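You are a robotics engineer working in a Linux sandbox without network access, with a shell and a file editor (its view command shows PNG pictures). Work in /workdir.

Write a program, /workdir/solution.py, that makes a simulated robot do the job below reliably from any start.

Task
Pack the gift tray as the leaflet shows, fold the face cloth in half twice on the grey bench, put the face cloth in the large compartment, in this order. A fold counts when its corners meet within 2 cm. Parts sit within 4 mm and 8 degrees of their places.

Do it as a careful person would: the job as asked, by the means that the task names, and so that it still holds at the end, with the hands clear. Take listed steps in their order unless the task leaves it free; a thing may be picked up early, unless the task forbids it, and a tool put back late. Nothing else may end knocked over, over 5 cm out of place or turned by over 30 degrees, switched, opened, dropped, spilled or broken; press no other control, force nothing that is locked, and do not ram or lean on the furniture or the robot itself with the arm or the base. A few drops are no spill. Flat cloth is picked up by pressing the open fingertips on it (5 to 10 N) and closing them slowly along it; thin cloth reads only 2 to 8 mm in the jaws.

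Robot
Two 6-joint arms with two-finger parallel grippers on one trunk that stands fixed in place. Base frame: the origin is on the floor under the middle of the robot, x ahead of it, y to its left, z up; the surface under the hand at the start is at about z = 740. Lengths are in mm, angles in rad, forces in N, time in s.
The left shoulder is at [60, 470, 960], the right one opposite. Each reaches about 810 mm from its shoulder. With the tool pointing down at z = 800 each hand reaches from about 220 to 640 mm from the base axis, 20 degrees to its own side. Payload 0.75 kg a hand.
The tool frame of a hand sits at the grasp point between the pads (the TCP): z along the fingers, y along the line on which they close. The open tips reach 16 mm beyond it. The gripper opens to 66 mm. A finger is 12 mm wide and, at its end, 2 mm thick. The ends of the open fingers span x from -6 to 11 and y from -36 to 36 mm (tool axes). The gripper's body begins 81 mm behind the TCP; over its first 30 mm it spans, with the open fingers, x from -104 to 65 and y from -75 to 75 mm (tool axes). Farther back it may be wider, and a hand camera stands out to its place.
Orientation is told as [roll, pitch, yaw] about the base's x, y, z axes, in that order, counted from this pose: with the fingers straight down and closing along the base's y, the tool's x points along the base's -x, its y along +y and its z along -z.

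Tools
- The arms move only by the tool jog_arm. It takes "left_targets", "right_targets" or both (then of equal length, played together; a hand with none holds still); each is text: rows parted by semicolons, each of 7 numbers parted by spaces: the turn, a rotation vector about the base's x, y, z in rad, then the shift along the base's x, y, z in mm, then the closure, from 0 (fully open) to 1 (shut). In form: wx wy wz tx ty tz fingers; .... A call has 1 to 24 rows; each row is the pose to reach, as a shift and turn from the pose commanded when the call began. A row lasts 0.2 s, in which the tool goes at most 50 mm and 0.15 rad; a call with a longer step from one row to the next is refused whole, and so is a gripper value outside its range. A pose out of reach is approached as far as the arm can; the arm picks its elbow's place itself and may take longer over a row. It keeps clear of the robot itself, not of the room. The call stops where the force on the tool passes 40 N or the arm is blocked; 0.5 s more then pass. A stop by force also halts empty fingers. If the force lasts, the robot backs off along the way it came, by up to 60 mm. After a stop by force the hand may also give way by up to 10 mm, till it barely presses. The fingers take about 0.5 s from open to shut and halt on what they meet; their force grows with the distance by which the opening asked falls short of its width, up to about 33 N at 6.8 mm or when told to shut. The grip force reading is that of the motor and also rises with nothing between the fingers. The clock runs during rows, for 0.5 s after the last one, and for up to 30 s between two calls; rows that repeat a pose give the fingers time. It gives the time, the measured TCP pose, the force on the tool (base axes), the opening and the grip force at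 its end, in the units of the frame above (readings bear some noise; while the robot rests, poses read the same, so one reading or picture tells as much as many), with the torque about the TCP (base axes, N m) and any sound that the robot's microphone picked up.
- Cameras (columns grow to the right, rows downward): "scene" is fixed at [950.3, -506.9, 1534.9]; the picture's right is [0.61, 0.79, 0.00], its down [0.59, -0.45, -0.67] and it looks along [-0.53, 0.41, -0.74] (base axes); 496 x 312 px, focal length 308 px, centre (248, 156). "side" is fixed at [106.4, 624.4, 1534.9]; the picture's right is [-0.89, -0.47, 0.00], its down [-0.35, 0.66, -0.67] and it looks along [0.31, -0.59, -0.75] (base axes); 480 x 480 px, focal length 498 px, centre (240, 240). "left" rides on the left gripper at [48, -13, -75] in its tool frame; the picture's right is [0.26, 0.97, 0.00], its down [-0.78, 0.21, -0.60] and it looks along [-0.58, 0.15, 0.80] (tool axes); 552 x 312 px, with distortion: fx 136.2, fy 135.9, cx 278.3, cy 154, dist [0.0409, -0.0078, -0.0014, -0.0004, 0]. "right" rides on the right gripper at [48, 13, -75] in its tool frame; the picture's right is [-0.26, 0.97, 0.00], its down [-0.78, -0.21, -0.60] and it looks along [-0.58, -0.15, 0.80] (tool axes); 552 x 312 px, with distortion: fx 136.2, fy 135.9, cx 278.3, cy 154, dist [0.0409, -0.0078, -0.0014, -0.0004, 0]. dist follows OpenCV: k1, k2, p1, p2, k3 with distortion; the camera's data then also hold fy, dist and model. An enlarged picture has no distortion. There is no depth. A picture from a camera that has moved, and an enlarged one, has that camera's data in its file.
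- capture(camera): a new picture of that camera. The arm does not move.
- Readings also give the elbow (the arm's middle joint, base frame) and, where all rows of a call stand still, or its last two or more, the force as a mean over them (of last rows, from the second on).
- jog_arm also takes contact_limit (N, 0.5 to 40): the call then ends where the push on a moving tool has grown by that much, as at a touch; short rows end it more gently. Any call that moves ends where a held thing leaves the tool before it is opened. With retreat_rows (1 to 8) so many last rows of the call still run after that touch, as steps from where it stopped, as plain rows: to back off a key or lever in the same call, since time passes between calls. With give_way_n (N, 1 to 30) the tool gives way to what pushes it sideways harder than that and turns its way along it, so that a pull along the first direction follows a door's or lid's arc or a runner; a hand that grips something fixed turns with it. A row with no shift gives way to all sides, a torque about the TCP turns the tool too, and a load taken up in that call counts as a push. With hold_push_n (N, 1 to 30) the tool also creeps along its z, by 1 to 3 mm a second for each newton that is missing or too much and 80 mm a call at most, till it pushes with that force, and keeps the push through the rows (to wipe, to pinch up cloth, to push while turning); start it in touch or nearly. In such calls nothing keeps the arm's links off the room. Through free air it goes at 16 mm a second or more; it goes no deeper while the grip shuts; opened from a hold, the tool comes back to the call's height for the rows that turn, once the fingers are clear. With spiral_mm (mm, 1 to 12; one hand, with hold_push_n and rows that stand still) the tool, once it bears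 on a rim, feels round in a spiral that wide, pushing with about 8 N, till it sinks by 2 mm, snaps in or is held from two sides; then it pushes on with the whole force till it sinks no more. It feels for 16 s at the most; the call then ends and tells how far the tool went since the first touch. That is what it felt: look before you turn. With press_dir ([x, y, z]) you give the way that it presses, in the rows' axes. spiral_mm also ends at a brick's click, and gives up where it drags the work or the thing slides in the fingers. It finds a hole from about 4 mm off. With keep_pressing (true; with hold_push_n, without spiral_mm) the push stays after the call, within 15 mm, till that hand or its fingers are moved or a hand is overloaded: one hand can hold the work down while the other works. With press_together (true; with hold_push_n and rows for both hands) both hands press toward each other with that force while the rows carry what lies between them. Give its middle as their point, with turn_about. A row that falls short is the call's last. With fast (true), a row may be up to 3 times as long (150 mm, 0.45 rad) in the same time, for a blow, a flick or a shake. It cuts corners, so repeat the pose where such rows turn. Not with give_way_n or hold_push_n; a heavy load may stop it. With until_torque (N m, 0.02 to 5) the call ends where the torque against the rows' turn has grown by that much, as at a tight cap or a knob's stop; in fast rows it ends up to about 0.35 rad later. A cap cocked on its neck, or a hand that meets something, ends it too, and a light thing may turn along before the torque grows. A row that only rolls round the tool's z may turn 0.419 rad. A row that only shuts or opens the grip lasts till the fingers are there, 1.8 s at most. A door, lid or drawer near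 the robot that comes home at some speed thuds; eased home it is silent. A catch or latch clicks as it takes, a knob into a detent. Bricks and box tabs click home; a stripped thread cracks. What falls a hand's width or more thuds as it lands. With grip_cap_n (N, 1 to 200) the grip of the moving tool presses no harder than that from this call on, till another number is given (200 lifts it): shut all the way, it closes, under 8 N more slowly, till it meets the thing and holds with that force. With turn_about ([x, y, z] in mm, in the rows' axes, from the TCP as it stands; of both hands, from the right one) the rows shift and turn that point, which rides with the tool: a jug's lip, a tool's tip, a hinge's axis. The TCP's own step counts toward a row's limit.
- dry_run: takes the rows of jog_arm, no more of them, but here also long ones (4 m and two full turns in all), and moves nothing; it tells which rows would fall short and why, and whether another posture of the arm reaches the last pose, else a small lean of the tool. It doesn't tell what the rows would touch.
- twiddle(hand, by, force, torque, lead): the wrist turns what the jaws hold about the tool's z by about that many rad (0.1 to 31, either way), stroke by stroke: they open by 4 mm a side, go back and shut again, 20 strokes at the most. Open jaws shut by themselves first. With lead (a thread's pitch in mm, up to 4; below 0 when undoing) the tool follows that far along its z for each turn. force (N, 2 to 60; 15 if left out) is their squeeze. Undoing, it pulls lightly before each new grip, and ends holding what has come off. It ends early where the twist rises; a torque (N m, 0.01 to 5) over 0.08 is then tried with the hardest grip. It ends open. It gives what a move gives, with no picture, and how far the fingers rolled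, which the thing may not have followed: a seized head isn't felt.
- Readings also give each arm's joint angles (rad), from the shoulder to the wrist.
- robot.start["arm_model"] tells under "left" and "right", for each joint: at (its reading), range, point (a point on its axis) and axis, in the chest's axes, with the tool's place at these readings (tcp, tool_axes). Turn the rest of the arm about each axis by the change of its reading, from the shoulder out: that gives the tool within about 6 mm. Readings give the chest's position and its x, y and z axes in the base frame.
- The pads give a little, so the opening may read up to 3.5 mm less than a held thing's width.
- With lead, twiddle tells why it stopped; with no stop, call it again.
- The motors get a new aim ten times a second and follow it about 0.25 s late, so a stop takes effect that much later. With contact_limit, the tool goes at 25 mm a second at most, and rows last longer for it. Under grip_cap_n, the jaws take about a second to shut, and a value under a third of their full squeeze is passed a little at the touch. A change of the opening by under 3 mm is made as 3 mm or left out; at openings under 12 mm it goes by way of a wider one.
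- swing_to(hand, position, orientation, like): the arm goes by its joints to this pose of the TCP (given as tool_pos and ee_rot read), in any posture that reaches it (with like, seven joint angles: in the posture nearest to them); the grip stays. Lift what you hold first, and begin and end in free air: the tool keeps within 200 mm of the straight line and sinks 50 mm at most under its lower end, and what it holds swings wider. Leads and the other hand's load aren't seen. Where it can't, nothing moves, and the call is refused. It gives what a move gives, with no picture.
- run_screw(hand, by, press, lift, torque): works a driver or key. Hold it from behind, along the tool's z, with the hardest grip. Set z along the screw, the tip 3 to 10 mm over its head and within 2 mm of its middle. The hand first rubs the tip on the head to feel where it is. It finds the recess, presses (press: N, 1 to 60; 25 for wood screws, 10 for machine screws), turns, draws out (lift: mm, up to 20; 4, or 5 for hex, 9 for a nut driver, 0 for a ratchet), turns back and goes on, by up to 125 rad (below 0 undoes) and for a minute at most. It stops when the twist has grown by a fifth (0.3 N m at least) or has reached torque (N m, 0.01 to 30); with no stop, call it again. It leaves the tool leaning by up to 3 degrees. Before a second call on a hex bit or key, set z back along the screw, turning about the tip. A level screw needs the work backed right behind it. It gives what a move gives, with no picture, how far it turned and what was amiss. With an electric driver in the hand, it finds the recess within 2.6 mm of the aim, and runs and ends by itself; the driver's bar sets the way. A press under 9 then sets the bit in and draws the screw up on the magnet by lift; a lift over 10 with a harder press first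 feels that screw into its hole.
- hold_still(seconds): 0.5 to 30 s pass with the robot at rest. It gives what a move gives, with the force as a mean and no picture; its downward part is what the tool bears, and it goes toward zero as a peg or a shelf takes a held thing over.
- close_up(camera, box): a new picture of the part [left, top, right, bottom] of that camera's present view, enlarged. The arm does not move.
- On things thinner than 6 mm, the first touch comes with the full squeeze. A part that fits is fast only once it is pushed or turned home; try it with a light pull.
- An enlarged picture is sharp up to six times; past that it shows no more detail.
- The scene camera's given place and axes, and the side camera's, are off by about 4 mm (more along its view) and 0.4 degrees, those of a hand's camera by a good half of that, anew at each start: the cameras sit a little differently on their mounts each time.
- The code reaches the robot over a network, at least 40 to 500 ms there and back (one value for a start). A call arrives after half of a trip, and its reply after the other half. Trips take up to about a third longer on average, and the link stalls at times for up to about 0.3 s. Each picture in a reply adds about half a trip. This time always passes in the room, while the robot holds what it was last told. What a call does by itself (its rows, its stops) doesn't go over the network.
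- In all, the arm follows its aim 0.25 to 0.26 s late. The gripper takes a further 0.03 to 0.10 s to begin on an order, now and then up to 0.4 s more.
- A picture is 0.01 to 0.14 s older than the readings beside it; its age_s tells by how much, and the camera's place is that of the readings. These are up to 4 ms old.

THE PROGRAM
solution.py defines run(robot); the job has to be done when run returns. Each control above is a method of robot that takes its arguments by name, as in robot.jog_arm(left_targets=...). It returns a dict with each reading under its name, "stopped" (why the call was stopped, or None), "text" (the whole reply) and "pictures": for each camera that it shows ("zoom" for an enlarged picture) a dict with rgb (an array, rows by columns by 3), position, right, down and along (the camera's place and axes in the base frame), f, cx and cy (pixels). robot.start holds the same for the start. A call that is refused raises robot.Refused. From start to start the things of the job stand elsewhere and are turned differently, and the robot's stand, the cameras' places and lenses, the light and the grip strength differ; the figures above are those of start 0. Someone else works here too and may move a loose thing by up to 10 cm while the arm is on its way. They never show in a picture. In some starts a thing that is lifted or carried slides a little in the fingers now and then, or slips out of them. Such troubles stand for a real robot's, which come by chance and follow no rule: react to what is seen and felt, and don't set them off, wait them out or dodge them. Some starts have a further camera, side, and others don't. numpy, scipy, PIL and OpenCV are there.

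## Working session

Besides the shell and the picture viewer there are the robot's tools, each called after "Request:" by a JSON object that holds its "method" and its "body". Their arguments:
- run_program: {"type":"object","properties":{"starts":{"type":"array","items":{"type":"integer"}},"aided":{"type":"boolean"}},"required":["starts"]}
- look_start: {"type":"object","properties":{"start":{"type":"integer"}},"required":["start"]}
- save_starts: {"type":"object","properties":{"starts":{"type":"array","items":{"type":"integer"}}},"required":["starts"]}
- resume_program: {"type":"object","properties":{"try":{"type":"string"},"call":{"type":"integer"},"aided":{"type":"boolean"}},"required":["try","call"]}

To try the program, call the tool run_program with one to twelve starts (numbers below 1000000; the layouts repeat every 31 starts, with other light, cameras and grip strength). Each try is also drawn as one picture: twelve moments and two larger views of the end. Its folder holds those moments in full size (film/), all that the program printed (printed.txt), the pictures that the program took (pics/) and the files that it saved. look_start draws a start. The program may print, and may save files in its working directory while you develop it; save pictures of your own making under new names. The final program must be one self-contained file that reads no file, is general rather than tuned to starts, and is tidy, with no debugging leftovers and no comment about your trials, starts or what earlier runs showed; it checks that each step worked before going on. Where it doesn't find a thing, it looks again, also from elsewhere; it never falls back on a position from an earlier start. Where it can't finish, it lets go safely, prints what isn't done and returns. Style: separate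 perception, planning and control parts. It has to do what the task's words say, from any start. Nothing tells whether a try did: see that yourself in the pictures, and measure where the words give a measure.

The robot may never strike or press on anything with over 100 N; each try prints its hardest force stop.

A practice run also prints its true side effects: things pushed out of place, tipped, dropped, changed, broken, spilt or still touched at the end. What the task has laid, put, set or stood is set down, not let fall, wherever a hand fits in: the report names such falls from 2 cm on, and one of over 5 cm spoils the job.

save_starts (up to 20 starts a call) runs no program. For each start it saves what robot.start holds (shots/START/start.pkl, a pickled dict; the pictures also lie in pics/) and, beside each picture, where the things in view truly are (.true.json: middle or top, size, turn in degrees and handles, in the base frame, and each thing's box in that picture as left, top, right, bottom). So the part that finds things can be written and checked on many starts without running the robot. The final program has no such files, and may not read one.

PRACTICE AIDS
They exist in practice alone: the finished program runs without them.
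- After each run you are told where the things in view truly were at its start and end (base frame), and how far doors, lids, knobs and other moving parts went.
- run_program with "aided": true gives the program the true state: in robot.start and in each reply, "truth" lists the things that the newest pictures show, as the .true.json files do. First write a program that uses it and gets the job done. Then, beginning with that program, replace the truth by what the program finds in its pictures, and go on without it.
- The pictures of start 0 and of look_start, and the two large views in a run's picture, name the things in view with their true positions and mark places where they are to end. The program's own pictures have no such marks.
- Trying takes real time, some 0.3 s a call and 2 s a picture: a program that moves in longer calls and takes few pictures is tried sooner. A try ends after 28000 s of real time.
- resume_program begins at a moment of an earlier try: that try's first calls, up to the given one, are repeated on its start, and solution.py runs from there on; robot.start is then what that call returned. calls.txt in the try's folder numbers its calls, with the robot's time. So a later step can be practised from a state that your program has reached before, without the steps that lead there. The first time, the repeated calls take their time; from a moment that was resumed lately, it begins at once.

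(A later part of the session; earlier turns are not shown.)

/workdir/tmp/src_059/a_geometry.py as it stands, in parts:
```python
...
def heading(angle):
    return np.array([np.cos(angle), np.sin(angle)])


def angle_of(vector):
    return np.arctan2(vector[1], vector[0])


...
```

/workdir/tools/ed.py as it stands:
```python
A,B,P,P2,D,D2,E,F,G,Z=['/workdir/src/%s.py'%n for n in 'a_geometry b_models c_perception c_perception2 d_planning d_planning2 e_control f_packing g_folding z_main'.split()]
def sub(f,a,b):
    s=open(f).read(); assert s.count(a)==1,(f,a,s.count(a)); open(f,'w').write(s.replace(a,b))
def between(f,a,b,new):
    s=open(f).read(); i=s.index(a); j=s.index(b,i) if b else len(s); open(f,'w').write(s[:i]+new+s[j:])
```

```bash
cd /workdir; cat an/tab.py; for n in 055 056 057 058 059 060 061 062; do echo == $n; python3 an/tab.py "$n*" 2>/dev/null; done; ls runs | tail -15
```

```text
import sys,glob,re,pickle,numpy as np
np.set_printoptions(linewidth=200)
def states(run):
    log=pickle.load(open(run+'/log.pkl','rb')); T={}; last=None
    for n,name,k,r in log:
        c=[x for x in r.get('truth') or [] if x['name']=='face cloth']
        if c: last=np.array(c[0]['own_corners'])
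        T[n]=(last,r)
    ev=[]
    for l in open(run+'/out.txt'):
        m=re.match(r'(\w+) +n(\d+) t',l)
        if m: ev.append((m.group(1),int(m.group(2)),l))
    return T,ev
def fmt(v): return '%3d,%3d'%tuple(np.round(v[:2]))
for pat in sys.argv[1:]:
  for run in sorted(glob.glob('/workdir/runs/'+pat)):
    try: T,ev=states(run)
    except Exception as e: continue
    tags=[e[0] for e in ev]
    if 'arc' not in tags: continue
    i=tags.index('arc')
    if 'STATE1' not in tags[:i] or 'pinched' not in tags[:i]: continue
    s1=max(k for k in range(i) if tags[k]=='STATE1'); p=max(k for k in range(i) if tags[k]=='pinched')
    C=T[ev[s1][1]][0]
    # order: a=lower left, b=lower right, c=upper right, d=upper left
    L=np.argsort(C[:,1]); r=L[:2][np.argsort(C[L[:2],2])]; l=L[2:][np.argsort(C[L[2:],2])]; a,d,b,c=l[0],l[1],r[0],r[1]
    P=T[ev[p][1]][0]
    op=lambda k: float(re.findall(r'o([\d.]+) Fz',ev[k][2])[-1])
    txt='%-12s f1 L %s R %s | pin dy %3d %3d %3d off %3d o%4.1f %4.1f'%(run[-11:],fmt(C[d]-C[a]),fmt(C[c]-C[b]),P[a,1]-C[a,1],P[b,1]-C[b,1],P[c,1]-C[c,1],P[c,1]-P[b,1],op(p),op(i))
    for k in [k for k in range(i,len(tags)) if tags[k]=='STATE2'][:2]:
        E=T[ev[k][1]][0]; txt+=' | %s %s %s S%2.0f'%(fmt(E[d]-E[a]),fmt(E[c]-E[a]),fmt(E[b]-E[a]),np.linalg.norm(E[:,None,:2]-E[:,:2],axis=2).max())
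    print(txt)
== 055
055_start47  f1 L  -4,  0 R  -4, 13 | pin dy  -8  -5  -5 off  13 o 6.8  4.2 |  -3, -1 -13, 11  -9, -5 S17 |  -3, -1 -13,  8  -7, -9 S18
== 056
056_start51  f1 L  -3, -5 R -10,  7 | pin dy -11  -9  -1 off  15 o 6.9  6.2 |  -2, -3 -16, 17  -7,  5 S24 |  -4, -1 -21, 10  -9, -1 S23
== 057
057_start31  f1 L  -5,  1 R   2, 11 | pin dy -11 -15 -17 off   9 o 8.3  7.0 |  -4,  2   2, 13   2,  5 S13
057_start33  f1 L  -3,  5 R   6, 13 | pin dy  -8 -13 -12 off  14 o 8.2  7.3
057_start39  f1 L  -7,  1 R   3, 11 | pin dy  -9 -13 -17 off   7 o 8.2  7.4 |  -6,  2   1, 10   1,  2 S11
057_start41  f1 L   4, -9 R  -3,  6 | pin dy -10 -13 -13 off   6 o10.0 10.4 |   4, -8  -7, 18   2,  1 S28 |   4, -3  -7, 18   5, -1 S24
057_start43  f1 L  -8,  5 R   7, 13 | pin dy  -8 -12 -12 off  13 o 7.8  7.0 |  -6,  6   4,  6   1,  3 S10 |  -6,  7   1,  7   3, -1 S12
057_start44  f1 L   0,  3 R   8, 17 | pin dy -10 -14 -15 off  16 o 7.3  6.2
057_start45  f1 L  -3,  4 R   4, 11 | pin dy -11 -14 -16 off   9 o 7.3  6.6 |  -3,  5   5,  2   3, -6 S13 |  -4,  5   2,  3   5,-10 S17
057_start46  f1 L  -6,  5 R   7, 13 | pin dy -11 -17 -20 off  10 o 8.1  6.8 |  -6,  5   0, 12  -3,  7 S12 |  -5,  8   1, 10  -1,  1 S10
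057_start48  f1 L   2, -7 R  -2, 17 | pin dy -11 -15 -20 off  12 o 8.6  6.3 |   2, -6   0,  8   0,  0 S14
057_start52  f1 L  -7, -6 R  -7,  7 | pin dy  -9 -10 -12 off   5 o 8.4  7.2 |  -7, -6  -4, 13   7, -8 S24 |  -6, -5  -9,  9  12,-13 S30
057_start53  f1 L   1, -6 R  -8, 11 | pin dy -11 -12 -16 off   7 o 7.6  6.7 |   2, -5   0, 14   9,  1 S19 |   0, -1  -4, 13   8, -4 S21
057_start68  f1 L  -3,  1 R   2, 14 | pin dy  -9 -11 -17 off   8 o 7.0  5.9 |  -2,  1  -1,  6  -2, -1 S 7 |  -3,  3  -3,  5   1, -7 S13
== 058
058_start55  f1 L -10,  4 R   3, 13 | pin dy  -8 -12 -14 off  11 o 7.5  7.0 |  -9,  4  -1, 12  -3,  8 S12 |  -8,  8  -1, 10   0,  1 S11
058_start56  f1 L -12,  0 R   3, 13 | pin dy -10 -15 -14 off  14 o 8.4  6.5 | -12,  2   1,  2  -1, -1 S13 | -11,  4  -1,  3   2, -8 S18
058_start57  f1 L -10, -4 R   2, 16 | pin dy  -8  -9  -9 off  16 o 8.0  7.4 | -12,  0  -2, -3  -5,  2 S12 | -11, -9  -2,-16  -1,-13 S16
058_start58  f1 L  -7,  3 R   2, 13 | pin dy -12 -15 -18 off  10 o 7.3  6.3 |  -6,  3   1,  9   1,  4 S 9 |  -6,  5   0,  9   5,  0 S12
058_start60  f1 L -13,  3 R   2, 15 | pin dy -12 -15 -14 off  16 o 8.6  7.0 | -12,  4  -4,  6  -9,  5 S13 | -10,  6  -4,  7  -3, -2 S12
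058_start62  f1 L  -8, -2 R   6, 21 | pin dy  -8 -10 -10 off  21 o 7.3  6.6 |  -8,  0   6,  4  -4,  4 S15 |  -9,  3   6, -2   0, -2 S16
058_start63  f1 L  -8,  2 R  -4, 23 | pin dy  -7 -10 -12 off  21 o 7.4  6.3 |  -8,  2  -4,  6  -4, -1 S 8 |  -7,  5  -4,  5   2, -9 S17
058_start69  f1 L  -9, -2 R   1, 13 | pin dy -10 -16 -16 off  13 o 8.6  7.0 |  -7,  0   2,  2   0,  0 S 9 |  -8,  4   1,  4   1, -4 S12
058_start71  f1 L  -9, 22 R  -2, 36 | pin dy -13  13  -8 off  15 o 7.4  7.0 | -10, 24 -62, 13 -59, 27 S65 | -12, 29 -64,  7 -53, 29 S64
== 059
== 060
60_start100  f1 L   2,-13 R  -7,  4 | pin dy  -8 -10 -11 off   3 o 9.6  8.5 |   4,-13  -4,  7  11,-13 S25 |   3,-15  -8,  3  16,-20 S33
60_start102  f1 L  -5, -7 R  -2, 13 | pin dy  -9 -12 -12 off  13 o 6.8  6.1 |  -4, -6   4,  6   0,  2 S14 |  -6, -2   3,  6   4, -3 S12
60_start110  f1 L  -9,  4 R   8, 14 | pin dy -12 -14 -16 off  12 o 6.7  5.5 |  -9,  4   5, 17  -2, 16 S19
60_start111  f1 L  -6, -1 R  -1,  8 | pin dy  -9 -11 -13 off   6 o 8.2  6.8 |  -5, -1  -5, 18   1,  7 S19 |  -5,  3  -4, 17   4,  3 S17
60_start113  f1 L  -4,  0 R   5, 13 | pin dy -10 -13 -14 off  12 o 7.1  6.1 |  -3,  0  -2, 15  -4, 11 S15 |  -3, -2  -5, 12  -2,  4 S14
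60_start116  f1 L  -7,  0 R   0, 10 | pin dy -15 -18 -12 off  16 o 7.7  7.5 |  -6,  1  -4,  6  -6,  0 S 7 |  -6,  2  -4,  5   1, -7 S13
60_start118  f1 L  -4,  3 R   3,  9 | pin dy -11 -17 -19 off   7 o 8.6  6.5 |  -3,  2   2,  9   5, -5 S14 |  -4,  0   0,  3   8,-13 S18
60_start119  f1 L  -8, -2 R  -3,  8 | pin dy -10 -12  -8 off  12 o 8.7  6.8 |  -7, -2  -7, 17  -1,  5 S19 |  -7, -1  -6, 14   1,  0 S16
60_start493  f1 L   1, -6 R   1,  8 | pin dy  -7 -13 -12 off   9 o 7.8  6.5 |   1, -4   1, 12   5, -1 S16 |   1, -2  -1, 12   7, -3 S17
060_start93  f1 L  -8,  1 R   7, 12 | pin dy -10 -14 -18 off   8 o 8.2  6.5 |  -7,  1   0, 15  -2,  9 S16 |  -6,  4   3, 13   3,  3 S13
060_start97  f1 L  -3,-13 R -10,  4 | pin dy -14 -16 -14 off   6 o 7.6  6.6 |  -2,-11  -8, 10   5, -3 S22 |  -4, -8 -10,  8   6, -7 S22
060_start99  f1 L  -5, -7 R  -3,  7 | pin dy -12 -16 -13 off  10 o 8.4  7.2 |  -4, -7  -8, 11  -1, -1 S18 |  -5, -4  -9, 10   1, -3 S16
== 061
== 062
062_start206
062_start215
062_start555
063_start219
063_start220
063_start221
063_start223
063_start224
063_start228
063_start232
063_start237
063_start250
063_start259
063_start263
063_start586
```

```bash
cd /workdir; cat tools/final.sh tools/mkc.sh tools/sum.sh tools/seq.sh; cat exp/g1.py exp/g5.py; cat src/d_planning2.py
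```

```text
#!/bin/sh
cd /workdir; cat src/*.py | grep -v '#D$' | grep -v '^ *self\.log("' > ${1:-solution.py}; python3 -m py_compile ${1:-solution.py}
#!/bin/sh
cd /workdir
python3 - <<'PY'
import glob,pickle,zlib,base64,os
out=[]
for f in sorted(glob.glob('runs/*/ck_*.pkl'))[-12:]:
    d=pickle.load(open(f,'rb')); d['run']=f.split('/')[1]; out.append(d)
open('tmp/_cks.py','w').write('\nCKS=%r\n'%base64.b64encode(zlib.compress(pickle.dumps(out[::-1]))).decode())
PY
cat src/*.py exp/dbg.py exp/spy2.py tmp/_cks.py exp/ck.py "$@" > solution.py; python3 -m py_compile solution.py
#!/bin/sh
cd /workdir; date; python3 an/tab.py "$1*"
for r in runs/$1_*; do echo ${r#runs/} $(grep "^TROUBLE\|^Runtime\|^ALL DONE\|Error" $r/out.txt | cut -c1-60) $(tail -1 $r/out.txt) lost $(grep -c "^LOST" $r/out.txt) failed $(grep -c "^FAILED" $r/out.txt) pair $(grep -c "^pair  " $r/out.txt) $(grep "^HEM\|^STATE\|^REVIEW" $r/out.txt | awk '{print $1}' | sed 's/STATE//'); done
#!/bin/sh
cd /workdir; for r in runs/$1_*; do f=$r/out.txt; echo ${r#runs/} $(grep "^trailed\|^FAILED\|^HEM\|^STATE[12]\|^pair  \|^ALL\|^TROUB\|^dragged\|^TRIAL\|^COARSE\|^FOLDED\|^[A-Za-z]*Error: [^d]" $f | awk '{print $1 ($1=="FOLDED"?$2:"")}' | sed 's/STATE1//; s/STATE//; s/trailed/T/; s/FAILED/f/; s/pair/./; s/dragged/d/; s/HEM/H/; s/COARSE/C/; s/TRIAL\(.\)/[\1] /; s/FOLDED//' | tr -d '\n') $(grep "^END" $f | grep -o "SPREAD [0-9]*"); done
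@staged
def run(cell,stage):
    f=Folder(cell); L,R=cell.left,cell.right; p=Packer(cell,f)
    try:
        if stage is None:
            cell.calibrate_cameras(); cell.survey_tray(); p.run(); cell.rest(L,R); ck_dump(cell,'packed')
        if stage=='hem':
            if f.fold_once(): f.folds=1
            else: f.let_go()
        if stage in('once','twice'): f.folds=1+(stage=='twice'); f.centre=f.site-[68,-68*(f.folds-1)]
        f.run(); shot(cell,'end',apply(cell.world.place_of(cell.tray),np.zeros(3)),190)
        if stage is None: p.run()
        print('ALL DONE')
    except Trouble as t: print('TROUBLE',t)
    cell.withdraw(); f.log('END')
_log=Folder.log
def _log2(s,tag):
    _log(s,tag)
    if tag=='HEM': ck_dump(s.cell,'hem')
    if tag in('STATE1','STATE2','FAILED','pair','hung'):
        c=[x for x in s.motion.robot.truth or [] if x['name']=='face cloth']
        shot(s.cell,tag,c[0]['centre'] if c else (*(s.site if s.centre is None else s.centre),760),260 if tag in('FAILED','hung') else 200)
Folder.log=_log2
def _after(name,stage):
    g=getattr(Folder,name)
    def h(s,*a):
        r=g(s,*a)
        if r: ck_dump(s.cell,stage)
        return r
    setattr(Folder,name,h)
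_after('fold_once','once'); _after('fold_twice','twice')
LIMIT[:]=[260,620]
@staged
def run(cell,stage):
    f=Folder(cell); L,R=cell.left,cell.right
    try:
        cell.calibrate_cameras(); cell.survey_tray(); f.run(); print('ALL DONE')
    except Trouble as t: print('TROUBLE',t)
    cell.withdraw(); f.log('END')


CLOTH = 272.0
LAYER = 6.0
SCOOP_LEAN = 0.82
OWN_SIDE = {"left": 1, "right": -1}


def reachable(arm, pose, way=None):
    """The pose, leaned that way, or else away from the shoulder, as far as it takes to reach it."""
    away = np.r_[0, 0, 0, 0, 0.02 * heading(arm.bearing(pose) if way is None else way)]
    while arm.stretch(pose) > REACH and norm(pose[4:]) < 1:
        pose = pose + away
    return turned_near(pose, arm)


def in_the_way(spots, shape, place, pose, gap, margin):
    """Which places lie within a margin of a part, or of where the fingers come down that take it in this pose."""
    x, y, _ = (apply(inverse(tool_frame(pose)), np.c_[spots, np.full(len(spots), pose[2])]) - FINGERTIPS).T
    return (distance_to(shape, place, spots) < margin) | ((abs(x) < 17 + margin) & (abs(y) < gap / 2 + 4 + margin))


def pinning_pose(arm, shape, place):
    """The pose of the left hand above the left end of a part, leaning so as to leave room on its right."""
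    end = place[:2, 3] + 0.6 * (shape.size[0] - shape.size[1]) * np.sign(place[1, 0]) * place[:2, 0]
    return reachable(arm, make_pose(end, BENCH + shape.size[2] + 14, -0.3, (0, -0.5)))


def clearing_slide(cloth, crowded, others, front, far):
    """A short slide that takes the cloth's places off one thing and not on to others; each is a shape and its place."""
    def crowding(shift):
        return sum(weight * (np.maximum(25 - distance_to(*thing, cloth + shift), 0) ** 2).sum()
                   for weight, thing in [(4, crowded)] + [(1, other) for other in others]
                   ) + (np.maximum(abs(cloth[:, 0] + shift[0] - (front + far) / 2) - (far - front) / 2, 0) ** 2).sum()

    return min((90 * heading(angle) for angle in np.arange(16) * np.pi / 8), key=crowding)


def fused_corners(seen):
    """The corners seen from two places, the clearest first.

    A corner that lies on the bench shows at the same place from both; the tip of a raised fold does not.
    """
    corners = [Corner(corner.place, corner.yaw, corner.flaw + 4) for corner in seen[0] + seen[1]]
    for first, second in itertools.product(*seen):
        apart = norm(first.place - second.place)
        if apart < 16:
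            corners.append(Corner((first.place + second.place) / 2, first.yaw + wrap(second.yaw - first.yaw) / 2,
                                  (first.flaw + second.flaw) / 2 + (apart / 8) ** 2))
    return sorted(corners, key=lambda corner: corner.flaw)


def corner_pair(corners, expected):
    """The likeliest two ends of one hem, anticlockwise, or None; expected are their places, if known."""
    choices = []
    for first, second in itertools.permutations(corners, 2):
        line = second.place - first.place
        bends = abs(wrap(np.array([first.yaw, second.yaw - np.pi / 2]) - angle_of(line)))
        if 160 < norm(line) < CLOTH + 25 and bends.max() < 1.25:
            cost = first.flaw + second.flaw + max(0.0, CLOTH - 25 - norm(line)) / 20 + (bends ** 2).sum()
            if expected is not None:
                cost += np.minimum(norm(expected - [first.place, second.place]), 100).sum() / 15
            choices.append((cost + abs(wrap(angle_of(line) - np.pi / 2)) / 2, first, second))
    return min(choices, key=lambda choice: choice[0])[1:] if choices else None


def is_far_hem(right, left):
    """Whether these corners end a hem that lies well spread on the far side of the cloth."""
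    line = left.place - right.place
    return (norm(line) > 180 and abs(wrap(angle_of(line) - np.pi / 2)) < 1.0
            and -0.35 < wrap(right.yaw) < 2.3 and -0.85 < wrap(left.yaw - np.pi) < 1.7)


def shift_into_reach(arms, ends, centre, front, beside):
    """A short shift of the cloth after which the right and the left arm reach two places on it; zero if they do now."""
    shifts = block(np.arange(-300, 301, 10), np.arange(-400, 401, 10), [0])[:, :2]
    ends = ends[np.argsort(ends[:, 1]), None] + shifts
    reaches = norm(ends - np.array([arm.shoulder[:2] for arm in arms])[:, None])
    room = np.min([*(REACH + 50 - reaches), *(reaches - 280), *(ends[..., 0] - front - 20), *(ends[..., 1] - beside - 47),
                   centre[0] + shifts[:, 0] - front - 40, centre[1] + shifts[:, 1] - beside - 80], axis=0)
    if room[np.argmin(norm(shifts))] >= 0:
        return np.zeros(2)
    return shifts[np.argmax(np.minimum(room, 45) - norm(shifts) / 5)]


def edge_pose(arm, corner, side, inside, back, z, lean):
    """A pose by the first (side -1) or second (side 1) end of a hem that closes along it.

    It lies inside from the side edge and back from the hem, and leans inward. The camera is toward the far side.
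    """
    inward, backward = corner.yaw + np.pi / 2 * np.array([side > 0, side < 0])
    place = corner.place + inside * heading(inward) + back * heading(backward)
    way = -np.sign(arm.shoulder[1])
    winding = min(3.3 - (3.3 - way * (backward - arm.bearing(place))) % np.pi, 2.92)
    return reachable(arm, make_pose(place, z, arm.bearing(place) + way * winding, lean * heading(inward)))


def hem_pose(arm, ends, side, span, back, height, lean):
    """The pose of the left (side 1) or right (side -1) of two hands that hold a hem so far back from two places."""
    line = unit(ends[1] - ends[0])
    backward = angle_of(line) + np.pi / 2
    place = (ends[0] + ends[1] + side * span * line) / 2 + back * heading(backward)
    return reachable(arm, make_pose(place, BENCH + height, backward, -0.25 * side * line - lean * heading(backward)))


def lies_straight(right, left):
    """Whether these two corners end a hem that lies stretched out across the bench."""
    line = left.place - right.place
    bends = wrap(np.array([np.pi / 2, right.yaw, left.yaw - np.pi / 2]) - angle_of(line))
    return abs(norm(line) - CLOTH) < 14 and abs(bends).max() < 0.17


def fold_ends(outline, across):
    """The places on the right and the left end of the once folded cloth that lie so far from its fold."""
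    corners, sides = outline.box()
    near = heading(corners[0].yaw + np.pi / 2)
    fold = [outline.edge_at(corners[3].at(0, share * sides[1]), near, 80, 20) for share in (0.22, 0.78)]
    way = unit(fold[1] - fold[0])
    middle = np.mean(fold, axis=0) + across * heading(angle_of(way) - np.pi / 2)
    return [outline.edge_at(middle + side * sides[1] / 2 * way, side * way, 50, 25) for side in (-1, 1)]


def scoop_pose(arm, place, inward, inside, gap, z):
    """A pose that leans toward a fold at this place, with the lower fingertip so far inside it and at the level z."""
    middle = place + (inside + gap / 2 * np.cos(SCOOP_LEAN)) * heading(inward)
    return reachable(arm, make_pose(middle, z + gap / 2 * np.sin(SCOOP_LEAN), inward - np.pi / 2,
                                    SCOOP_LEAN * heading(inward)), inward)


def trail_ends(hand, site, number):
    """Where a hanging cloth first touches the bench, and where the hand ends that draws it out."""
    ways = ([((-40, 330), (30, -30)), ((-80, 130), (190, 90)), ((30, -10), (-20, 350))] if hand == "left"
            else [((-80, 0), (170, -40))])
    return site + np.array(ways[number % len(ways)])


def is_folded(outline, folds):
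    """Whether the outline is that of the cloth with all its corners together after so many folds."""
    if outline.area < (CLOTH + 6 * (folds - 1)) ** 2 / 2 ** folds:
        return False
    sides = outline.box()[1]
    excess = sides - (CLOTH / 2, CLOTH / folds)
    return outline.area > (0.94 - 0.03 * folds) * sides.prod() and (excess < (18 if folds == 1 else 26, 24)).all()


def in_compartment(outline, tray):
    local = apply(inverse(tray), np.c_[outline.points, np.full(len(outline.points), BENCH)]) - LARGE_COMPARTMENT
    return bool((abs(local[:, :2]) < COMPARTMENT_SIZE / 2 + 3).all())
```

```bash
cd /workdir; diff tmp/src_059/g_folding.py src/g_folding.py | grep -n -i -A3 -B3 "flap\|drift"; grep -h "  taut" runs/063*/out.txt; for r in runs/063*; do echo $r; grep "  flap\|  first\|  last" $r/out.txt; done | head -90
```

```text
1-6,8c6,8
2-<     HEM, INSIDE, SPAN, PRESS = 16.0, 8.0, 208.0, 11.0
3:<     ACROSS, BITE, FLAP = 70.0, 17.0, 10.0
4-<     BIAS = np.array([[6.5, 8.3], [-2.5, 8.3]])
5----
6->     HEM, INSIDE, PRESS = 16.0, 8.0, 11.0
7:>     ACROSS, BITE, FLAP, DRIFT = 70.0, 17.0, 10.0, 5.0
8->     BIAS = np.array([[5.0, 8.3], [-3.5, 8.3]])
9-161,162c161,165
10-<     def take_edge(self, hand, corner, side):
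--
164----
165->         if not self.spread(ends(), span, (self.HEM, 17, 0.0), step=12):
166-347,348c370,371
167:<             path = [pose(start + share * ((last - start) @ way - flap) * way, height, 0.21 - 0.41 * share)
168-<                     for share, height in stations]
169----
170:>             course = ((last - start) @ way - flap) * way + self.DRIFT * heading(angle_of(way) + np.pi / 2)
171->             path = [pose(start + share * course, height, 0.21 - 0.41 * share) for share, height in stations]
  taut 242.95298619044794 [17.5 18.6 17.1 17.1 16.3 17.5 16.3 17.  22.1 26.7]
  taut 254.0 [15.1 16.4 15.9 17.9 18.1 21.  25.3]
  taut 245.12415656212175 [17.1 16.7 17.9 15.9 15.9 16.2 15.2  8.4 15.9]
  taut 245.1423964464733 [17.7 17.4 18.6 17.5 14.2 15.7 14.  16.4 20.7]
  taut 234.46997421182354 [15.7 16.7 14.1 14.6 20.1 25.7]
  taut 251.9530987436521 [18.2 16.  16.  18.6 17.7 19.  19.3 21.8]
  taut 237.1120017231343 [17.3 13.6 15.7 16.3 16.9 17.9 23.8]
  taut 240.0 [14.8 16.2 14.6 19.9 21.9]
  taut 237.73155278797864 [17.1 17.5 17.1 11.2 12.1 16.5 17.  11.  24.2]
  taut 247.89749305672643 [18.  18.1 17.7 16.9 19.8 22.6 28.5]
  taut 233.0 [15.  15.9 18.3 21.4]
  taut 243.17447787622922 [20.  18.2 19.3 18.9 17.7 15.5 17.6 16.6 19.2 23.6]
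runs/063_start219
  first [ 318.24 -183.02] 86.3630943955147
  first [ 318.2 -183.7] 86.3630943955147
  flap 30.11538511361653 19.61538511361653 8.6
  last [335.35  86.07]
  flap 27.61538511361653 19.61538511361653 6.7
runs/063_start220
  first [358.3  -84.95] 93.46055696011173
  first [358.3  -84.95] 93.46055696011173
  flap 42.61589225568579 19.6158922556858 8.2
  last [341.8 187.9]
  flap 41.61589225568579 19.6158922556858 6.5
runs/063_start221
  first [ 335.44 -202.3 ] 83.52677679370228
  first [ 335.49 -201.86] 83.52677679370228
  flap 26.790146954234423 18.290146954234423 9.2
  last [365.17  59.69]
  flap 25.290146954234423 18.290146954234423 7.7
runs/063_start223
  first [ 385.31 -179.71] 92.14016767578195
  first [ 385.32 -180.15] 92.14016767578195
  flap 30.56998990134049 17.569989901340495 7.0
  last [375.37  86.35]
  flap 28.56998990134049 17.569989901340495 6.6
runs/063_start224
  first [ 369.3  -128.66] 91.98859497919226
  first [ 369.31 -129.03] 91.98859497919226
  flap 36.93484593169063 18.43484593169063 8.4
  last [359.94 140.85]
  flap 34.93484593169063 18.43484593169063 7.2
runs/063_start228
  first [ 409.52 -185.41] 94.00996678788782
  first [ 409.51 -185.23] 94.00996678788782
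  flap 28.789567045899744 15.289567045899748 6.8
  last [391.07  77.68]
  flap 26.789567045899748 15.289567045899748 6.1
runs/063_start232
  first [ 337.07 -161.17] 91.63030714793803
  first [ 337.09 -161.66] 91.63030714793803
  flap 28.685377970136855 15.685377970136857 6.9
  last [329.49 105.15]
  flap 26.185377970136855 15.685377970136857 6.6
runs/063_start237
  first [ 331.63 -183.4 ] 95.48858672908364
  first [ 331.59 -183.03] 95.48858672908364
  flap 23.75585427983883 15.255854279838829 11.3
  last [305.39  89.6 ]
  flap 22.25585427983883 15.255854279838829 11.3
runs/063_start250
  first [ 313.93 -179.38] 86.28492477656327
  first [ 313.92 -179.67] 86.28492477656327
  flap 28.287131841589655 17.787131841589655 7.2
  last [331.58  92.31]
  flap 26.787131841589655 17.787131841589655 6.5
runs/063_start259
  first [ 404.67 -155.25] 98.35503506272512
  first [ 404.63 -155.02] 98.35503506272512
  flap 32.778042324175956 16.27804232417596 8.7
  last [364.88 115.67]
  flap 31.278042324175956 16.27804232417596 7.5
runs/063_start263
  first [ 326.54 -178.67] 90.24151599790756
  first [ 326.54 -178.62] 90.24151599790756
  flap 28.07098025826294 18.07098025826294 7.5
  last [325.4   92.24]
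  flap 26.570980258262935 18.07098025826294 6.2
runs/063_start586
  first [ 411.58 -174.68] 92.00613573427817
  first [ 411.59 -174.91] 92.00613573427817
  flap 32.81144066919752 16.811440669197523 6.8
  last [402.02  98.36]
  flap 31.81144066919752 16.811440669197523 6.2
```

```bash
cd /workdir; PYTHONPATH=tools python3 - <<'E'
from ed import *
sub(G,"ACROSS, BITE, FLAP, DRIFT = 70.0, 17.0, 10.0, 5.0","ACROSS, BITE, FLAP = 70.0, 17.0, 19.0")
sub(G,"course = ((last - start) @ way - flap) * way + self.DRIFT * heading(angle_of(way) + np.pi / 2)","course = ((last - start) @ way - flap) * way")
E
tools/mkc.sh exp/g5.py
```

```text
(no output)
```

Request:
{"method": "run_program", "body": {"starts": [281,282,283,285,290,294,286,299,312,313,316,321], "aided": true}}

```text
start 281: the program ran to its end; ended at 191 s after 120 calls; force stops 0; side effects: none; picture: runs/064_start281/film.png
truly, at the start (base frame, mm): soap dish middle [332.0, 244.0, 749.0], turned 38.0 degrees; slatted rack middle [314.0, 426.0, 751.0], turned 102.0 degrees; guest soap middle [497.0, 173.0, 751.0], turned -167.0 degrees; tea light middle [480.0, 304.0, 752.0], turned 33.0 degrees; tea light middle [517.0, 377.0, 752.0], turned 45.0 degrees; face cloth middle [439.0, -68.0, 761.0], its own corners [[454.0, 7.0, 746.0], [382.0, -65.0, 743.0], [433.0, -209.0, 743.0], [532.0, -2.0, 744.0]], 34% lying open; grey bench top [632.0, -52.0, 740.0], turned -90.0 degrees; large compartment top [477.0, -352.0, 744.0], turned -90.0 degrees; gift tray middle [427.0, -352.0, 754.0], turned -90.0 degrees
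truly, at the end (base frame, mm): soap dish middle [332.0, 244.0, 749.0], turned 38.0 degrees; slatted rack middle [314.0, 426.0, 751.0], turned 102.0 degrees; guest soap middle [497.0, 173.0, 751.0], turned -167.0 degrees; tea light middle [480.0, 304.0, 752.0], turned 33.0 degrees; tea light middle [517.0, 377.0, 752.0], turned 45.0 degrees; face cloth middle [481.0, -361.0, 757.0], its own corners [[543.0, -302.0, 747.0], [545.0, -294.0, 764.0], [550.0, -289.0, 751.0], [531.0, -286.0, 749.0]], 27% lying open; grey bench top [632.0, -52.0, 740.0], turned -90.0 degrees; large compartment top [477.0, -352.0, 744.0], turned -90.0 degrees; gift tray middle [427.0, -352.0, 754.0], turned -90.0 degrees

start 282: the program ran to its end; ended at 212 s after 121 calls; force stops 0; side effects: none; picture: runs/064_start282/film.png
truly, at the start (base frame, mm): soap dish middle [609.0, 413.0, 749.0], turned 108.0 degrees; slatted rack middle [307.0, 568.0, 751.0], turned 120.0 degrees; guest soap middle [356.0, 379.0, 751.0], turned 60.0 degrees; tea light middle [525.0, 274.0, 752.0], turned 15.0 degrees; tea light middle [358.0, 228.0, 752.0], turned -143.0 degrees; face cloth middle [471.0, 20.0, 760.0], its own corners [[496.0, 93.0, 747.0], [416.0, 32.0, 743.0], [442.0, -121.0, 743.0], [564.0, 78.0, 745.0]], 34% lying open; grey bench top [632.0, 48.0, 740.0], turned -90.0 degrees; large compartment top [477.0, -252.0, 744.0], turned -90.0 degrees; gift tray middle [427.0, -252.0, 754.0], turned -90.0 degrees
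truly, at the end (base frame, mm): soap dish middle [609.0, 413.0, 749.0], turned 108.0 degrees; slatted rack middle [307.0, 568.0, 751.0], turned 120.0 degrees; guest soap middle [356.0, 379.0, 751.0], turned 60.0 degrees; tea light middle [525.0, 274.0, 752.0], turned 15.0 degrees; tea light middle [357.0, 228.0, 752.0], turned -143.0 degrees; face cloth middle [479.0, -251.0, 756.0], its own corners [[542.0, -181.0, 748.0], [532.0, -191.0, 772.0], [534.0, -176.0, 763.0], [541.0, -177.0, 753.0]], 26% lying open; grey bench top [632.0, 48.0, 740.0], turned -90.0 degrees; large compartment top [477.0, -252.0, 744.0], turned -90.0 degrees; gift tray middle [427.0, -252.0, 754.0], turned -90.0 degrees

start 283: the program ran to its end; ended at 233 s after 123 calls; force stops 0; side effects: none; picture: runs/064_start283/film.png
truly, at the start (base frame, mm): soap dish middle [391.0, 277.0, 749.0], turned -69.0 degrees; slatted rack middle [366.0, 428.0, 751.0], turned 73.0 degrees; guest soap middle [474.0, 166.0, 751.0], turned -1.0 degrees; tea light middle [379.0, 128.0, 752.0], turned -151.0 degrees; tea light middle [475.0, 435.0, 752.0], turned -123.0 degrees; face cloth middle [416.0, -56.0, 762.0], its own corners [[454.0, 12.0, 744.0], [368.0, -36.0, 743.0], [374.0, -193.0, 743.0], [519.0, -22.0, 744.0]], 33% lying open; grey bench top [632.0, -52.0, 740.0], turned -90.0 degrees; large compartment top [477.0, -352.0, 744.0], turned -90.0 degrees; gift tray middle [427.0, -352.0, 754.0], turned -90.0 degrees
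truly, at the end (base frame, mm): soap dish middle [391.0, 277.0, 749.0], turned -69.0 degrees; slatted rack middle [366.0, 428.0, 751.0], turned 73.0 degrees; guest soap middle [474.0, 166.0, 751.0], turned -1.0 degrees; tea light middle [379.0, 132.0, 752.0], turned -151.0 degrees; tea light middle [475.0, 435.0, 752.0], turned -123.0 degrees; face cloth middle [480.0, -354.0, 757.0], its own corners [[550.0, -293.0, 748.0], [556.0, -310.0, 766.0], [553.0, -291.0, 760.0], [548.0, -294.0, 754.0]], 26% lying open; grey bench top [632.0, -52.0, 740.0], turned -90.0 degrees; large compartment top [477.0, -352.0, 744.0], turned -90.0 degrees; gift tray middle [427.0, -352.0, 754.0], turned -90.0 degrees

start 285: the program ran to its end; ended at 229 s after 148 calls; force stops 0; side effects: none; picture: runs/064_start285/film.png
truly, at the start (base frame, mm): soap dish middle [443.0, 152.0, 749.0], turned -110.0 degrees; slatted rack middle [340.0, 263.0, 751.0], turned -92.0 degrees; guest soap middle [519.0, 275.0, 751.0], turned -11.0 degrees; tea light middle [498.0, 359.0, 752.0], turned 132.0 degrees; tea light middle [503.0, 432.0, 752.0], turned 67.0 degrees; face cloth middle [460.0, -46.0, 762.0], its own corners [[503.0, 3.0, 743.0], [407.0, -23.0, 743.0], [407.0, -186.0, 743.0], [539.0, -3.0, 743.0]], 33% lying open; grey bench top [682.0, -52.0, 740.0], turned -90.0 degrees; large compartment top [527.0, -352.0, 744.0], turned -90.0 degrees; gift tray middle [477.0, -352.0, 754.0], turned -90.0 degrees
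truly, at the end (base frame, mm): soap dish middle [445.0, 212.0, 749.0], turned -118.0 degrees; slatted rack middle [340.0, 263.0, 751.0], turned -92.0 degrees; guest soap middle [519.0, 275.0, 751.0], turned -11.0 degrees; tea light middle [498.0, 359.0, 752.0], turned 132.0 degrees; tea light middle [503.0, 432.0, 752.0], turned 67.0 degrees; face cloth middle [531.0, -354.0, 757.0], its own corners [[602.0, -292.0, 747.0], [585.0, -296.0, 770.0], [593.0, -280.0, 763.0], [604.0, -289.0, 757.0]], 27% lying open; grey bench top [682.0, -52.0, 740.0], turned -90.0 degrees; large compartment top [527.0, -352.0, 744.0], turned -90.0 degrees; gift tray middle [477.0, -352.0, 754.0], turned -90.0 degrees

start 290: the program ran to its end; ended at 255 s after 158 calls; force stops 0; side effects: none; picture: runs/064_start290/film.png
truly, at the start (base frame, mm): soap dish middle [661.0, 160.0, 749.0], turned 180.0 degrees; slatted rack middle [433.0, 351.0, 751.0], turned -54.0 degrees; guest soap middle [534.0, 427.0, 751.0], turned 79.0 degrees; tea light middle [524.0, 232.0, 752.0], turned 161.0 degrees; tea light middle [543.0, 168.0, 752.0], turned -166.0 degrees; face cloth middle [566.0, -45.0, 762.0], its own corners [[570.0, 34.0, 743.0], [516.0, -53.0, 743.0], [584.0, -185.0, 743.0], [647.0, 34.0, 745.0]], 33% lying open; grey bench top [682.0, -52.0, 740.0], turned -90.0 degrees; large compartment top [527.0, -352.0, 744.0], turned -90.0 degrees
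truly, at the end (base frame, mm): soap dish middle [661.0, 160.0, 749.0], turned 180.0 degrees; slatted rack middle [433.0, 351.0, 751.0], turned -54.0 degrees; guest soap middle [534.0, 427.0, 751.0], turned 79.0 degrees; tea light middle [524.0, 232.0, 752.0], turned 161.0 degrees; tea light middle [582.0, 163.0, 752.0], turned 126.0 degrees; face cloth middle [529.0, -353.0, 757.0], its own corners [[600.0, -291.0, 747.0], [593.0, -297.0, 766.0], [599.0, -291.0, 757.0], [591.0, -277.0, 757.0]], 26% lying open; grey bench top [682.0, -52.0, 740.0], turned -90.0 degrees; large compartment top [527.0, -352.0, 744.0], turned -90.0 degrees; gift tray middle [477.0, -352.0, 754.0], turned -90.0 degrees

start 294: the program ran to its end; ended at 178 s after 101 calls; force stops 0; side effects: none; picture: runs/064_start294/film.png
truly, at the start (base frame, mm): soap dish middle [567.0, 146.0, 749.0], turned -96.0 degrees; slatted rack middle [327.0, 319.0, 751.0], turned -70.0 degrees; guest soap middle [325.0, 197.0, 751.0], turned -11.0 degrees; tea light middle [463.0, 209.0, 752.0], turned 17.0 degrees; tea light middle [519.0, 443.0, 752.0], turned 109.0 degrees; face cloth middle [430.0, -28.0, 762.0], its own corners [[434.0, 53.0, 749.0], [376.0, -32.0, 743.0], [452.0, -168.0, 743.0], [499.0, 48.0, 745.0]], 33% lying open; grey bench top [632.0, -52.0, 740.0], turned -90.0 degrees; large compartment top [477.0, -352.0, 744.0], turned -90.0 degrees
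truly, at the end (base frame, mm): soap dish middle [567.0, 146.0, 749.0], turned -96.0 degrees; slatted rack middle [327.0, 319.0, 751.0], turned -70.0 degrees; guest soap middle [325.0, 197.0, 751.0], turned -11.0 degrees; tea light middle [463.0, 209.0, 752.0], turned 17.0 degrees; tea light middle [519.0, 443.0, 752.0], turned 109.0 degrees; face cloth middle [478.0, -356.0, 757.0], its own corners [[545.0, -293.0, 747.0], [538.0, -295.0, 766.0], [544.0, -287.0, 759.0], [539.0, -281.0, 756.0]], 26% lying open; grey bench top [632.0, -52.0, 740.0], turned -90.0 degrees; large compartment top [477.0, -352.0, 744.0], turned -90.0 degrees; gift tray middle [427.0, -352.0, 754.0], turned -90.0 degrees

start 286: the program ran to its end; ended at 159 s after 102 calls; force stops 0; side effects: none; picture: runs/064_start286/film.png
truly, at the start (base frame, mm): soap dish middle [301.0, 182.0, 749.0], turned -129.0 degrees; slatted rack middle [510.0, 252.0, 751.0], turned -116.0 degrees; guest soap middle [309.0, 349.0, 751.0], turned 35.0 degrees; tea light middle [376.0, 482.0, 752.0], turned 18.0 degrees; tea light middle [411.0, 281.0, 752.0], turned -50.0 degrees; face cloth middle [445.0, 32.0, 761.0], its own corners [[448.0, 115.0, 746.0], [391.0, 28.0, 743.0], [464.0, -109.0, 743.0], [519.0, 110.0, 745.0]], 34% lying open; grey bench top [632.0, -2.0, 740.0], turned -90.0 degrees; large compartment top [477.0, -302.0, 744.0], turned -90.0 degrees; gift tray middle [427.0, -302.0, 754.0], turned -90.0 degrees
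truly, at the end (base frame, mm): soap dish middle [301.0, 182.0, 749.0], turned -129.0 degrees; slatted rack middle [510.0, 252.0, 751.0], turned -116.0 degrees; guest soap middle [309.0, 349.0, 751.0], turned 35.0 degrees; tea light middle [376.0, 482.0, 752.0], turned 18.0 degrees; tea light middle [411.0, 281.0, 752.0], turned -50.0 degrees; face cloth middle [481.0, -297.0, 757.0], its own corners [[550.0, -235.0, 748.0], [541.0, -239.0, 770.0], [545.0, -224.0, 760.0], [546.0, -232.0, 754.0]], 25% lying open; grey bench top [632.0, -2.0, 740.0], turned -90.0 degrees; large compartment top [477.0, -302.0, 744.0], turned -90.0 degrees; gift tray middle [427.0, -302.0, 754.0], turned -90.0 degrees

start 299: the program ran to its end; ended at 207 s after 121 calls; force stops 0; side effects: none; picture: runs/064_start299/film.png
truly, at the start (base frame, mm): soap dish middle [435.0, 368.0, 749.0], turned -65.0 degrees; slatted rack middle [316.0, 386.0, 751.0], turned 32.0 degrees; guest soap middle [438.0, 120.0, 751.0], turned -105.0 degrees; tea light middle [308.0, 168.0, 752.0], turned 154.0 degrees; tea light middle [447.0, 236.0, 752.0], turned 174.0 degrees; face cloth middle [401.0, -76.0, 761.0], its own corners [[419.0, -2.0, 747.0], [347.0, -74.0, 743.0], [394.0, -218.0, 743.0], [488.0, -11.0, 745.0]], 33% lying open; grey bench top [632.0, -102.0, 740.0], turned -90.0 degrees; large compartment top [477.0, -402.0, 744.0], turned -90.0 degrees; gift tray middle [427.0, -402.0, 754.0], turned -90.0 degrees
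truly, at the end (base frame, mm): soap dish middle [435.0, 368.0, 749.0], turned -65.0 degrees; slatted rack middle [316.0, 386.0, 751.0], turned 32.0 degrees; guest soap middle [438.0, 120.0, 751.0], turned -105.0 degrees; tea light middle [308.0, 168.0, 752.0], turned 154.0 degrees; tea light middle [447.0, 236.0, 752.0], turned 174.0 degrees; face cloth middle [473.0, -400.0, 757.0], its own corners [[543.0, -343.0, 747.0], [540.0, -342.0, 767.0], [542.0, -331.0, 760.0], [537.0, -333.0, 754.0]], 27% lying open; grey bench top [632.0, -102.0, 740.0], turned -90.0 degrees; large compartment top [477.0, -402.0, 744.0], turned -90.0 degrees; gift tray middle [427.0, -402.0, 754.0], turned -90.0 degrees

start 312: the program ran to its end; ended at 224 s after 119 calls; force stops 0; side effects: none; picture: runs/064_start312/film.png
truly, at the start (base frame, mm): soap dish middle [332.0, 244.0, 749.0], turned 38.0 degrees; slatted rack middle [315.0, 426.0, 751.0], turned 102.0 degrees; guest soap middle [497.0, 172.0, 751.0], turned -167.0 degrees; tea light middle [480.0, 304.0, 752.0], turned 33.0 degrees; tea light middle [517.0, 377.0, 752.0], turned 45.0 degrees; face cloth middle [439.0, -68.0, 761.0], its own corners [[454.0, 7.0, 746.0], [382.0, -65.0, 743.0], [433.0, -209.0, 743.0], [532.0, -2.0, 744.0]], 34% lying open; grey bench top [632.0, -52.0, 740.0], turned -90.0 degrees; large compartment top [477.0, -352.0, 744.0], turned -90.0 degrees; gift tray middle [427.0, -352.0, 754.0], turned -90.0 degrees
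truly, at the end (base frame, mm): soap dish middle [332.0, 244.0, 749.0], turned 38.0 degrees; slatted rack middle [315.0, 426.0, 751.0], turned 102.0 degrees; guest soap middle [497.0, 172.0, 751.0], turned -167.0 degrees; tea light middle [480.0, 304.0, 752.0], turned 33.0 degrees; tea light middle [517.0, 377.0, 752.0], turned 45.0 degrees; face cloth middle [481.0, -355.0, 757.0], its own corners [[545.0, -284.0, 747.0], [543.0, -304.0, 767.0], [551.0, -295.0, 757.0], [535.0, -273.0, 759.0]], 27% lying open; grey bench top [632.0, -52.0, 740.0], turned -90.0 degrees; large compartment top [477.0, -352.0, 744.0], turned -90.0 degrees; gift tray middle [427.0, -352.0, 754.0], turned -90.0 degrees

start 313: the program ran to its end; ended at 206 s after 124 calls; force stops 0; side effects: none; picture: runs/064_start313/film.png
truly, at the start (base frame, mm): soap dish middle [609.0, 413.0, 749.0], turned 108.0 degrees; slatted rack middle [307.0, 568.0, 751.0], turned 120.0 degrees; guest soap middle [356.0, 379.0, 751.0], turned 60.0 degrees; tea light middle [525.0, 274.0, 752.0], turned 15.0 degrees; tea light middle [358.0, 228.0, 752.0], turned -143.0 degrees; face cloth middle [471.0, 20.0, 760.0], its own corners [[496.0, 93.0, 747.0], [416.0, 32.0, 743.0], [442.0, -121.0, 743.0], [564.0, 78.0, 745.0]], 34% lying open; grey bench top [632.0, 48.0, 740.0], turned -90.0 degrees; large compartment top [477.0, -252.0, 744.0], turned -90.0 degrees; gift tray middle [427.0, -252.0, 754.0], turned -90.0 degrees
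truly, at the end (base frame, mm): soap dish middle [609.0, 413.0, 749.0], turned 108.0 degrees; slatted rack middle [307.0, 568.0, 751.0], turned 120.0 degrees; guest soap middle [356.0, 379.0, 751.0], turned 60.0 degrees; tea light middle [525.0, 274.0, 752.0], turned 15.0 degrees; tea light middle [358.0, 228.0, 752.0], turned -143.0 degrees; face cloth middle [479.0, -247.0, 757.0], its own corners [[551.0, -184.0, 747.0], [534.0, -195.0, 767.0], [539.0, -175.0, 765.0], [555.0, -184.0, 757.0]], 27% lying open; grey bench top [632.0, 48.0, 740.0], turned -90.0 degrees; large compartment top [477.0, -252.0, 744.0], turned -90.0 degrees; gift tray middle [427.0, -252.0, 754.0], turned -90.0 degrees

start 316: the program ran to its end; ended at 209 s after 130 calls; force stops 0; side effects: none; picture: runs/064_start316/film.png
truly, at the start (base frame, mm): soap dish middle [443.0, 152.0, 749.0], turned -110.0 degrees; slatted rack middle [340.0, 263.0, 751.0], turned -92.0 degrees; guest soap middle [519.0, 275.0, 751.0], turned -11.0 degrees; tea light middle [498.0, 359.0, 752.0], turned 132.0 degrees; tea light middle [503.0, 432.0, 752.0], turned 67.0 degrees; face cloth middle [460.0, -46.0, 762.0], its own corners [[503.0, 3.0, 743.0], [407.0, -23.0, 743.0], [407.0, -186.0, 743.0], [539.0, -3.0, 743.0]], 33% lying open; grey bench top [682.0, -52.0, 740.0], turned -90.0 degrees; large compartment top [527.0, -352.0, 744.0], turned -90.0 degrees
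truly, at the end (base frame, mm): soap dish middle [443.0, 153.0, 749.0], turned -110.0 degrees; slatted rack middle [340.0, 263.0, 751.0], turned -92.0 degrees; guest soap middle [519.0, 275.0, 751.0], turned -11.0 degrees; tea light middle [498.0, 359.0, 752.0], turned 132.0 degrees; tea light middle [503.0, 432.0, 752.0], turned 67.0 degrees; face cloth middle [529.0, -348.0, 757.0], its own corners [[600.0, -281.0, 749.0], [581.0, -297.0, 768.0], [588.0, -275.0, 763.0], [600.0, -281.0, 757.0]], 26% lying open; grey bench top [682.0, -52.0, 740.0], turned -90.0 degrees; large compartment top [527.0, -352.0, 744.0], turned -90.0 degrees; gift tray middle [477.0, -352.0, 754.0], turned -90.0 degrees

start 321: the program ran to its end; ended at 196 s after 118 calls; force stops 0; side effects: none; picture: runs/064_start321/film.png
truly, at the start (base frame, mm): soap dish middle [661.0, 160.0, 749.0], turned 180.0 degrees; slatted rack middle [433.0, 351.0, 751.0], turned -54.0 degrees; guest soap middle [534.0, 427.0, 751.0], turned 79.0 degrees; tea light middle [524.0, 232.0, 752.0], turned 161.0 degrees; tea light middle [543.0, 168.0, 752.0], turned -166.0 degrees; face cloth middle [566.0, -45.0, 762.0], its own corners [[570.0, 34.0, 743.0], [516.0, -53.0, 743.0], [584.0, -185.0, 743.0], [647.0, 34.0, 745.0]], 33% lying open; grey bench top [682.0, -52.0, 740.0], turned -90.0 degrees; large compartment top [527.0, -352.0, 744.0], turned -90.0 degrees; gift tray middle [477.0, -352.0, 754.0], turned -90.0 degrees
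truly, at the end (base frame, mm): soap dish middle [661.0, 160.0, 749.0], turned 180.0 degrees; slatted rack middle [433.0, 351.0, 751.0], turned -54.0 degrees; guest soap middle [534.0, 427.0, 751.0], turned 79.0 degrees; tea light middle [524.0, 232.0, 752.0], turned 161.0 degrees; tea light middle [543.0, 168.0, 752.0], turned -166.0 degrees; face cloth middle [526.0, -353.0, 757.0], its own corners [[591.0, -288.0, 748.0], [591.0, -300.0, 770.0], [593.0, -286.0, 760.0], [587.0, -282.0, 756.0]], 27% lying open; grey bench top [682.0, -52.0, 740.0], turned -90.0 degrees; large compartment top [527.0, -352.0, 744.0], turned -90.0 degrees; gift tray middle [477.0, -352.0, 754.0], turned -90.0 degrees
```

```bash
cd /workdir; python3 an/tab.py '064*'; tools/seq.sh 064; grep -h "  taut" runs/064*/out.txt
```

```text
64_start281  f1 L  -9, 13 R   5, 18 | pin dy  -9  -9 -10 off  17 o 6.6  5.9 | -10, 13  10,  7   3, 10 S21 | -12, 16   7, 13   2,  8 S20
64_start282  f1 L  -2,  2 R   5,  5 | pin dy -11 -10  -5 off  10 o10.0  8.8 |  -1,  3  -7,  7 -14, -7 S16 |  -1,  4  -8,  5 -10,-10 S17
64_start283  f1 L  -4, -2 R   3,  4 | pin dy -12 -14  -9 off   9 o 8.9  7.0 |  -4,  0   4,  9   1, -9 S18 |  -2, -1   3,  2   6,-17 S19
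64_start285  f1 L   3, -1 R   9,  0 | pin dy -12 -11  -6 off   5 o 8.7  6.9 |   3,  0  -9, 12 -19, -2 S22 |   2,  3  -9, 12 -17, -4 S20
64_start286  f1 L  -4,  5 R   2, 10 | pin dy -13 -11  -9 off  12 o 8.1  6.6 |  -4,  7  -2, 16 -10,  8 S16 |  -4,  3  -5, 11  -9, -4 S16
64_start290  f1 L  -9, 10 R   8, 20 | pin dy -14 -12 -11 off  21 o 7.7  6.1 |  -9, 11  -3,  6 -12,  3 S14 |  -9, 14  -1,  0  -7, -6 S20
64_start294  f1 L  -6, 11 R   9, 11 | pin dy -13 -10 -11 off  10 o 7.7  6.6 |  -6, 11   0,  6 -11,  3 S13 |  -6, 12  -1,  6  -7, -2 S14
64_start299  f1 L  -8,  8 R   4,  7 | pin dy -14 -15 -14 off   8 o 6.3  6.0 |  -7,  8  -1, 12  -7,  6 S12 |  -6, 10  -1, 12  -3,  1 S12
64_start312  f1 L -11, 10 R   5, 17 | pin dy -10 -13 -11 off  19 o 7.2  4.5 | -10, 10   7,-11  -5,-17 S27 | -10, 11   6,-11  -2,-20 S32
64_start313  f1 L   3,  0 R  11,  2 | pin dy -10 -10  -9 off   3 o10.5  9.0 |   3,  0 -15, 13 -21, -8 S25 |   4,  0 -12,  9 -17,-11 S24
64_start316  f1 L  -2, -1 R   9,  7 | pin dy -12  -3  -7 off   3 o 7.2  5.6 |  -2,  0 -10,  5 -25,-12 S28 |   0,  0 -12,  6 -19,-16 S25
64_start321  f1 L  -5,  5 R   7,  8 | pin dy -11 -11  -6 off  13 o 8.5  7.5 |  -6,  6   2,  2  -4, -8 S14 |  -4,  6   2,  2   0,-12 S18
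064_start281 .d.H22ALL SPREAD 20
064_start282 .d.H22ALL SPREAD 17
064_start283 .d.H22ALL SPREAD 19
064_start285 .d.d.H22ALL SPREAD 20
064_start286 .H22ALL SPREAD 16
064_start290 .d.ff.H22ALL SPREAD 20
064_start294 .H22ALL SPREAD 14
064_start299 .d.H22ALL SPREAD 12
064_start312 .d.H22ALL SPREAD 32
064_start313 .d.H22ALL SPREAD 24
064_start316 .d.H22ALL SPREAD 25
064_start321 .d.H22ALL SPREAD 18
  taut 238.3139237116583 [17.6 16.3 14.8 12.9 16.6 16.6 16.2 17.3 26.9]
  taut 254.0 [16.  15.9 16.1 18.  18.  18.9 24.2]
  taut 254.61892111976815 [16.  17.5 15.6 14.3 16.  16.2 12.3 13.8 10.5]
  taut 237.0 [18.4 17.7 18.6 18.  18.9 17.9 15.8 16.  17.9 19.8 20.8 29.8]
  taut 240.98807455445908 [17.3 15.2 14.3 17.  17.6 18.9 26.6]
  taut 236.50965146298023 [17.9 18.9 15.8 17.  21.1 22.6]
  taut 233.0 [16.4 16.  18.7 22.8]
  taut 240.9916107212724 [16.9 15.4 15.5 17.8 19.8 24.4]
  taut 236.0191439753629 [16.7 17.9 16.2 17.5 16.5 16.2 16.4 22.4]
  taut 239.07371651429162 [16.2 16.6 15.1 16.5 17.8 21.2]
  taut 248.33075846785977 [16.3 19.6 18.3 17.8 16.7 15.6 16.1 19.9 23.5]
  taut 246.7989570915197 [18.1 17.8 14.8 17.4 18.8 24.1]
```

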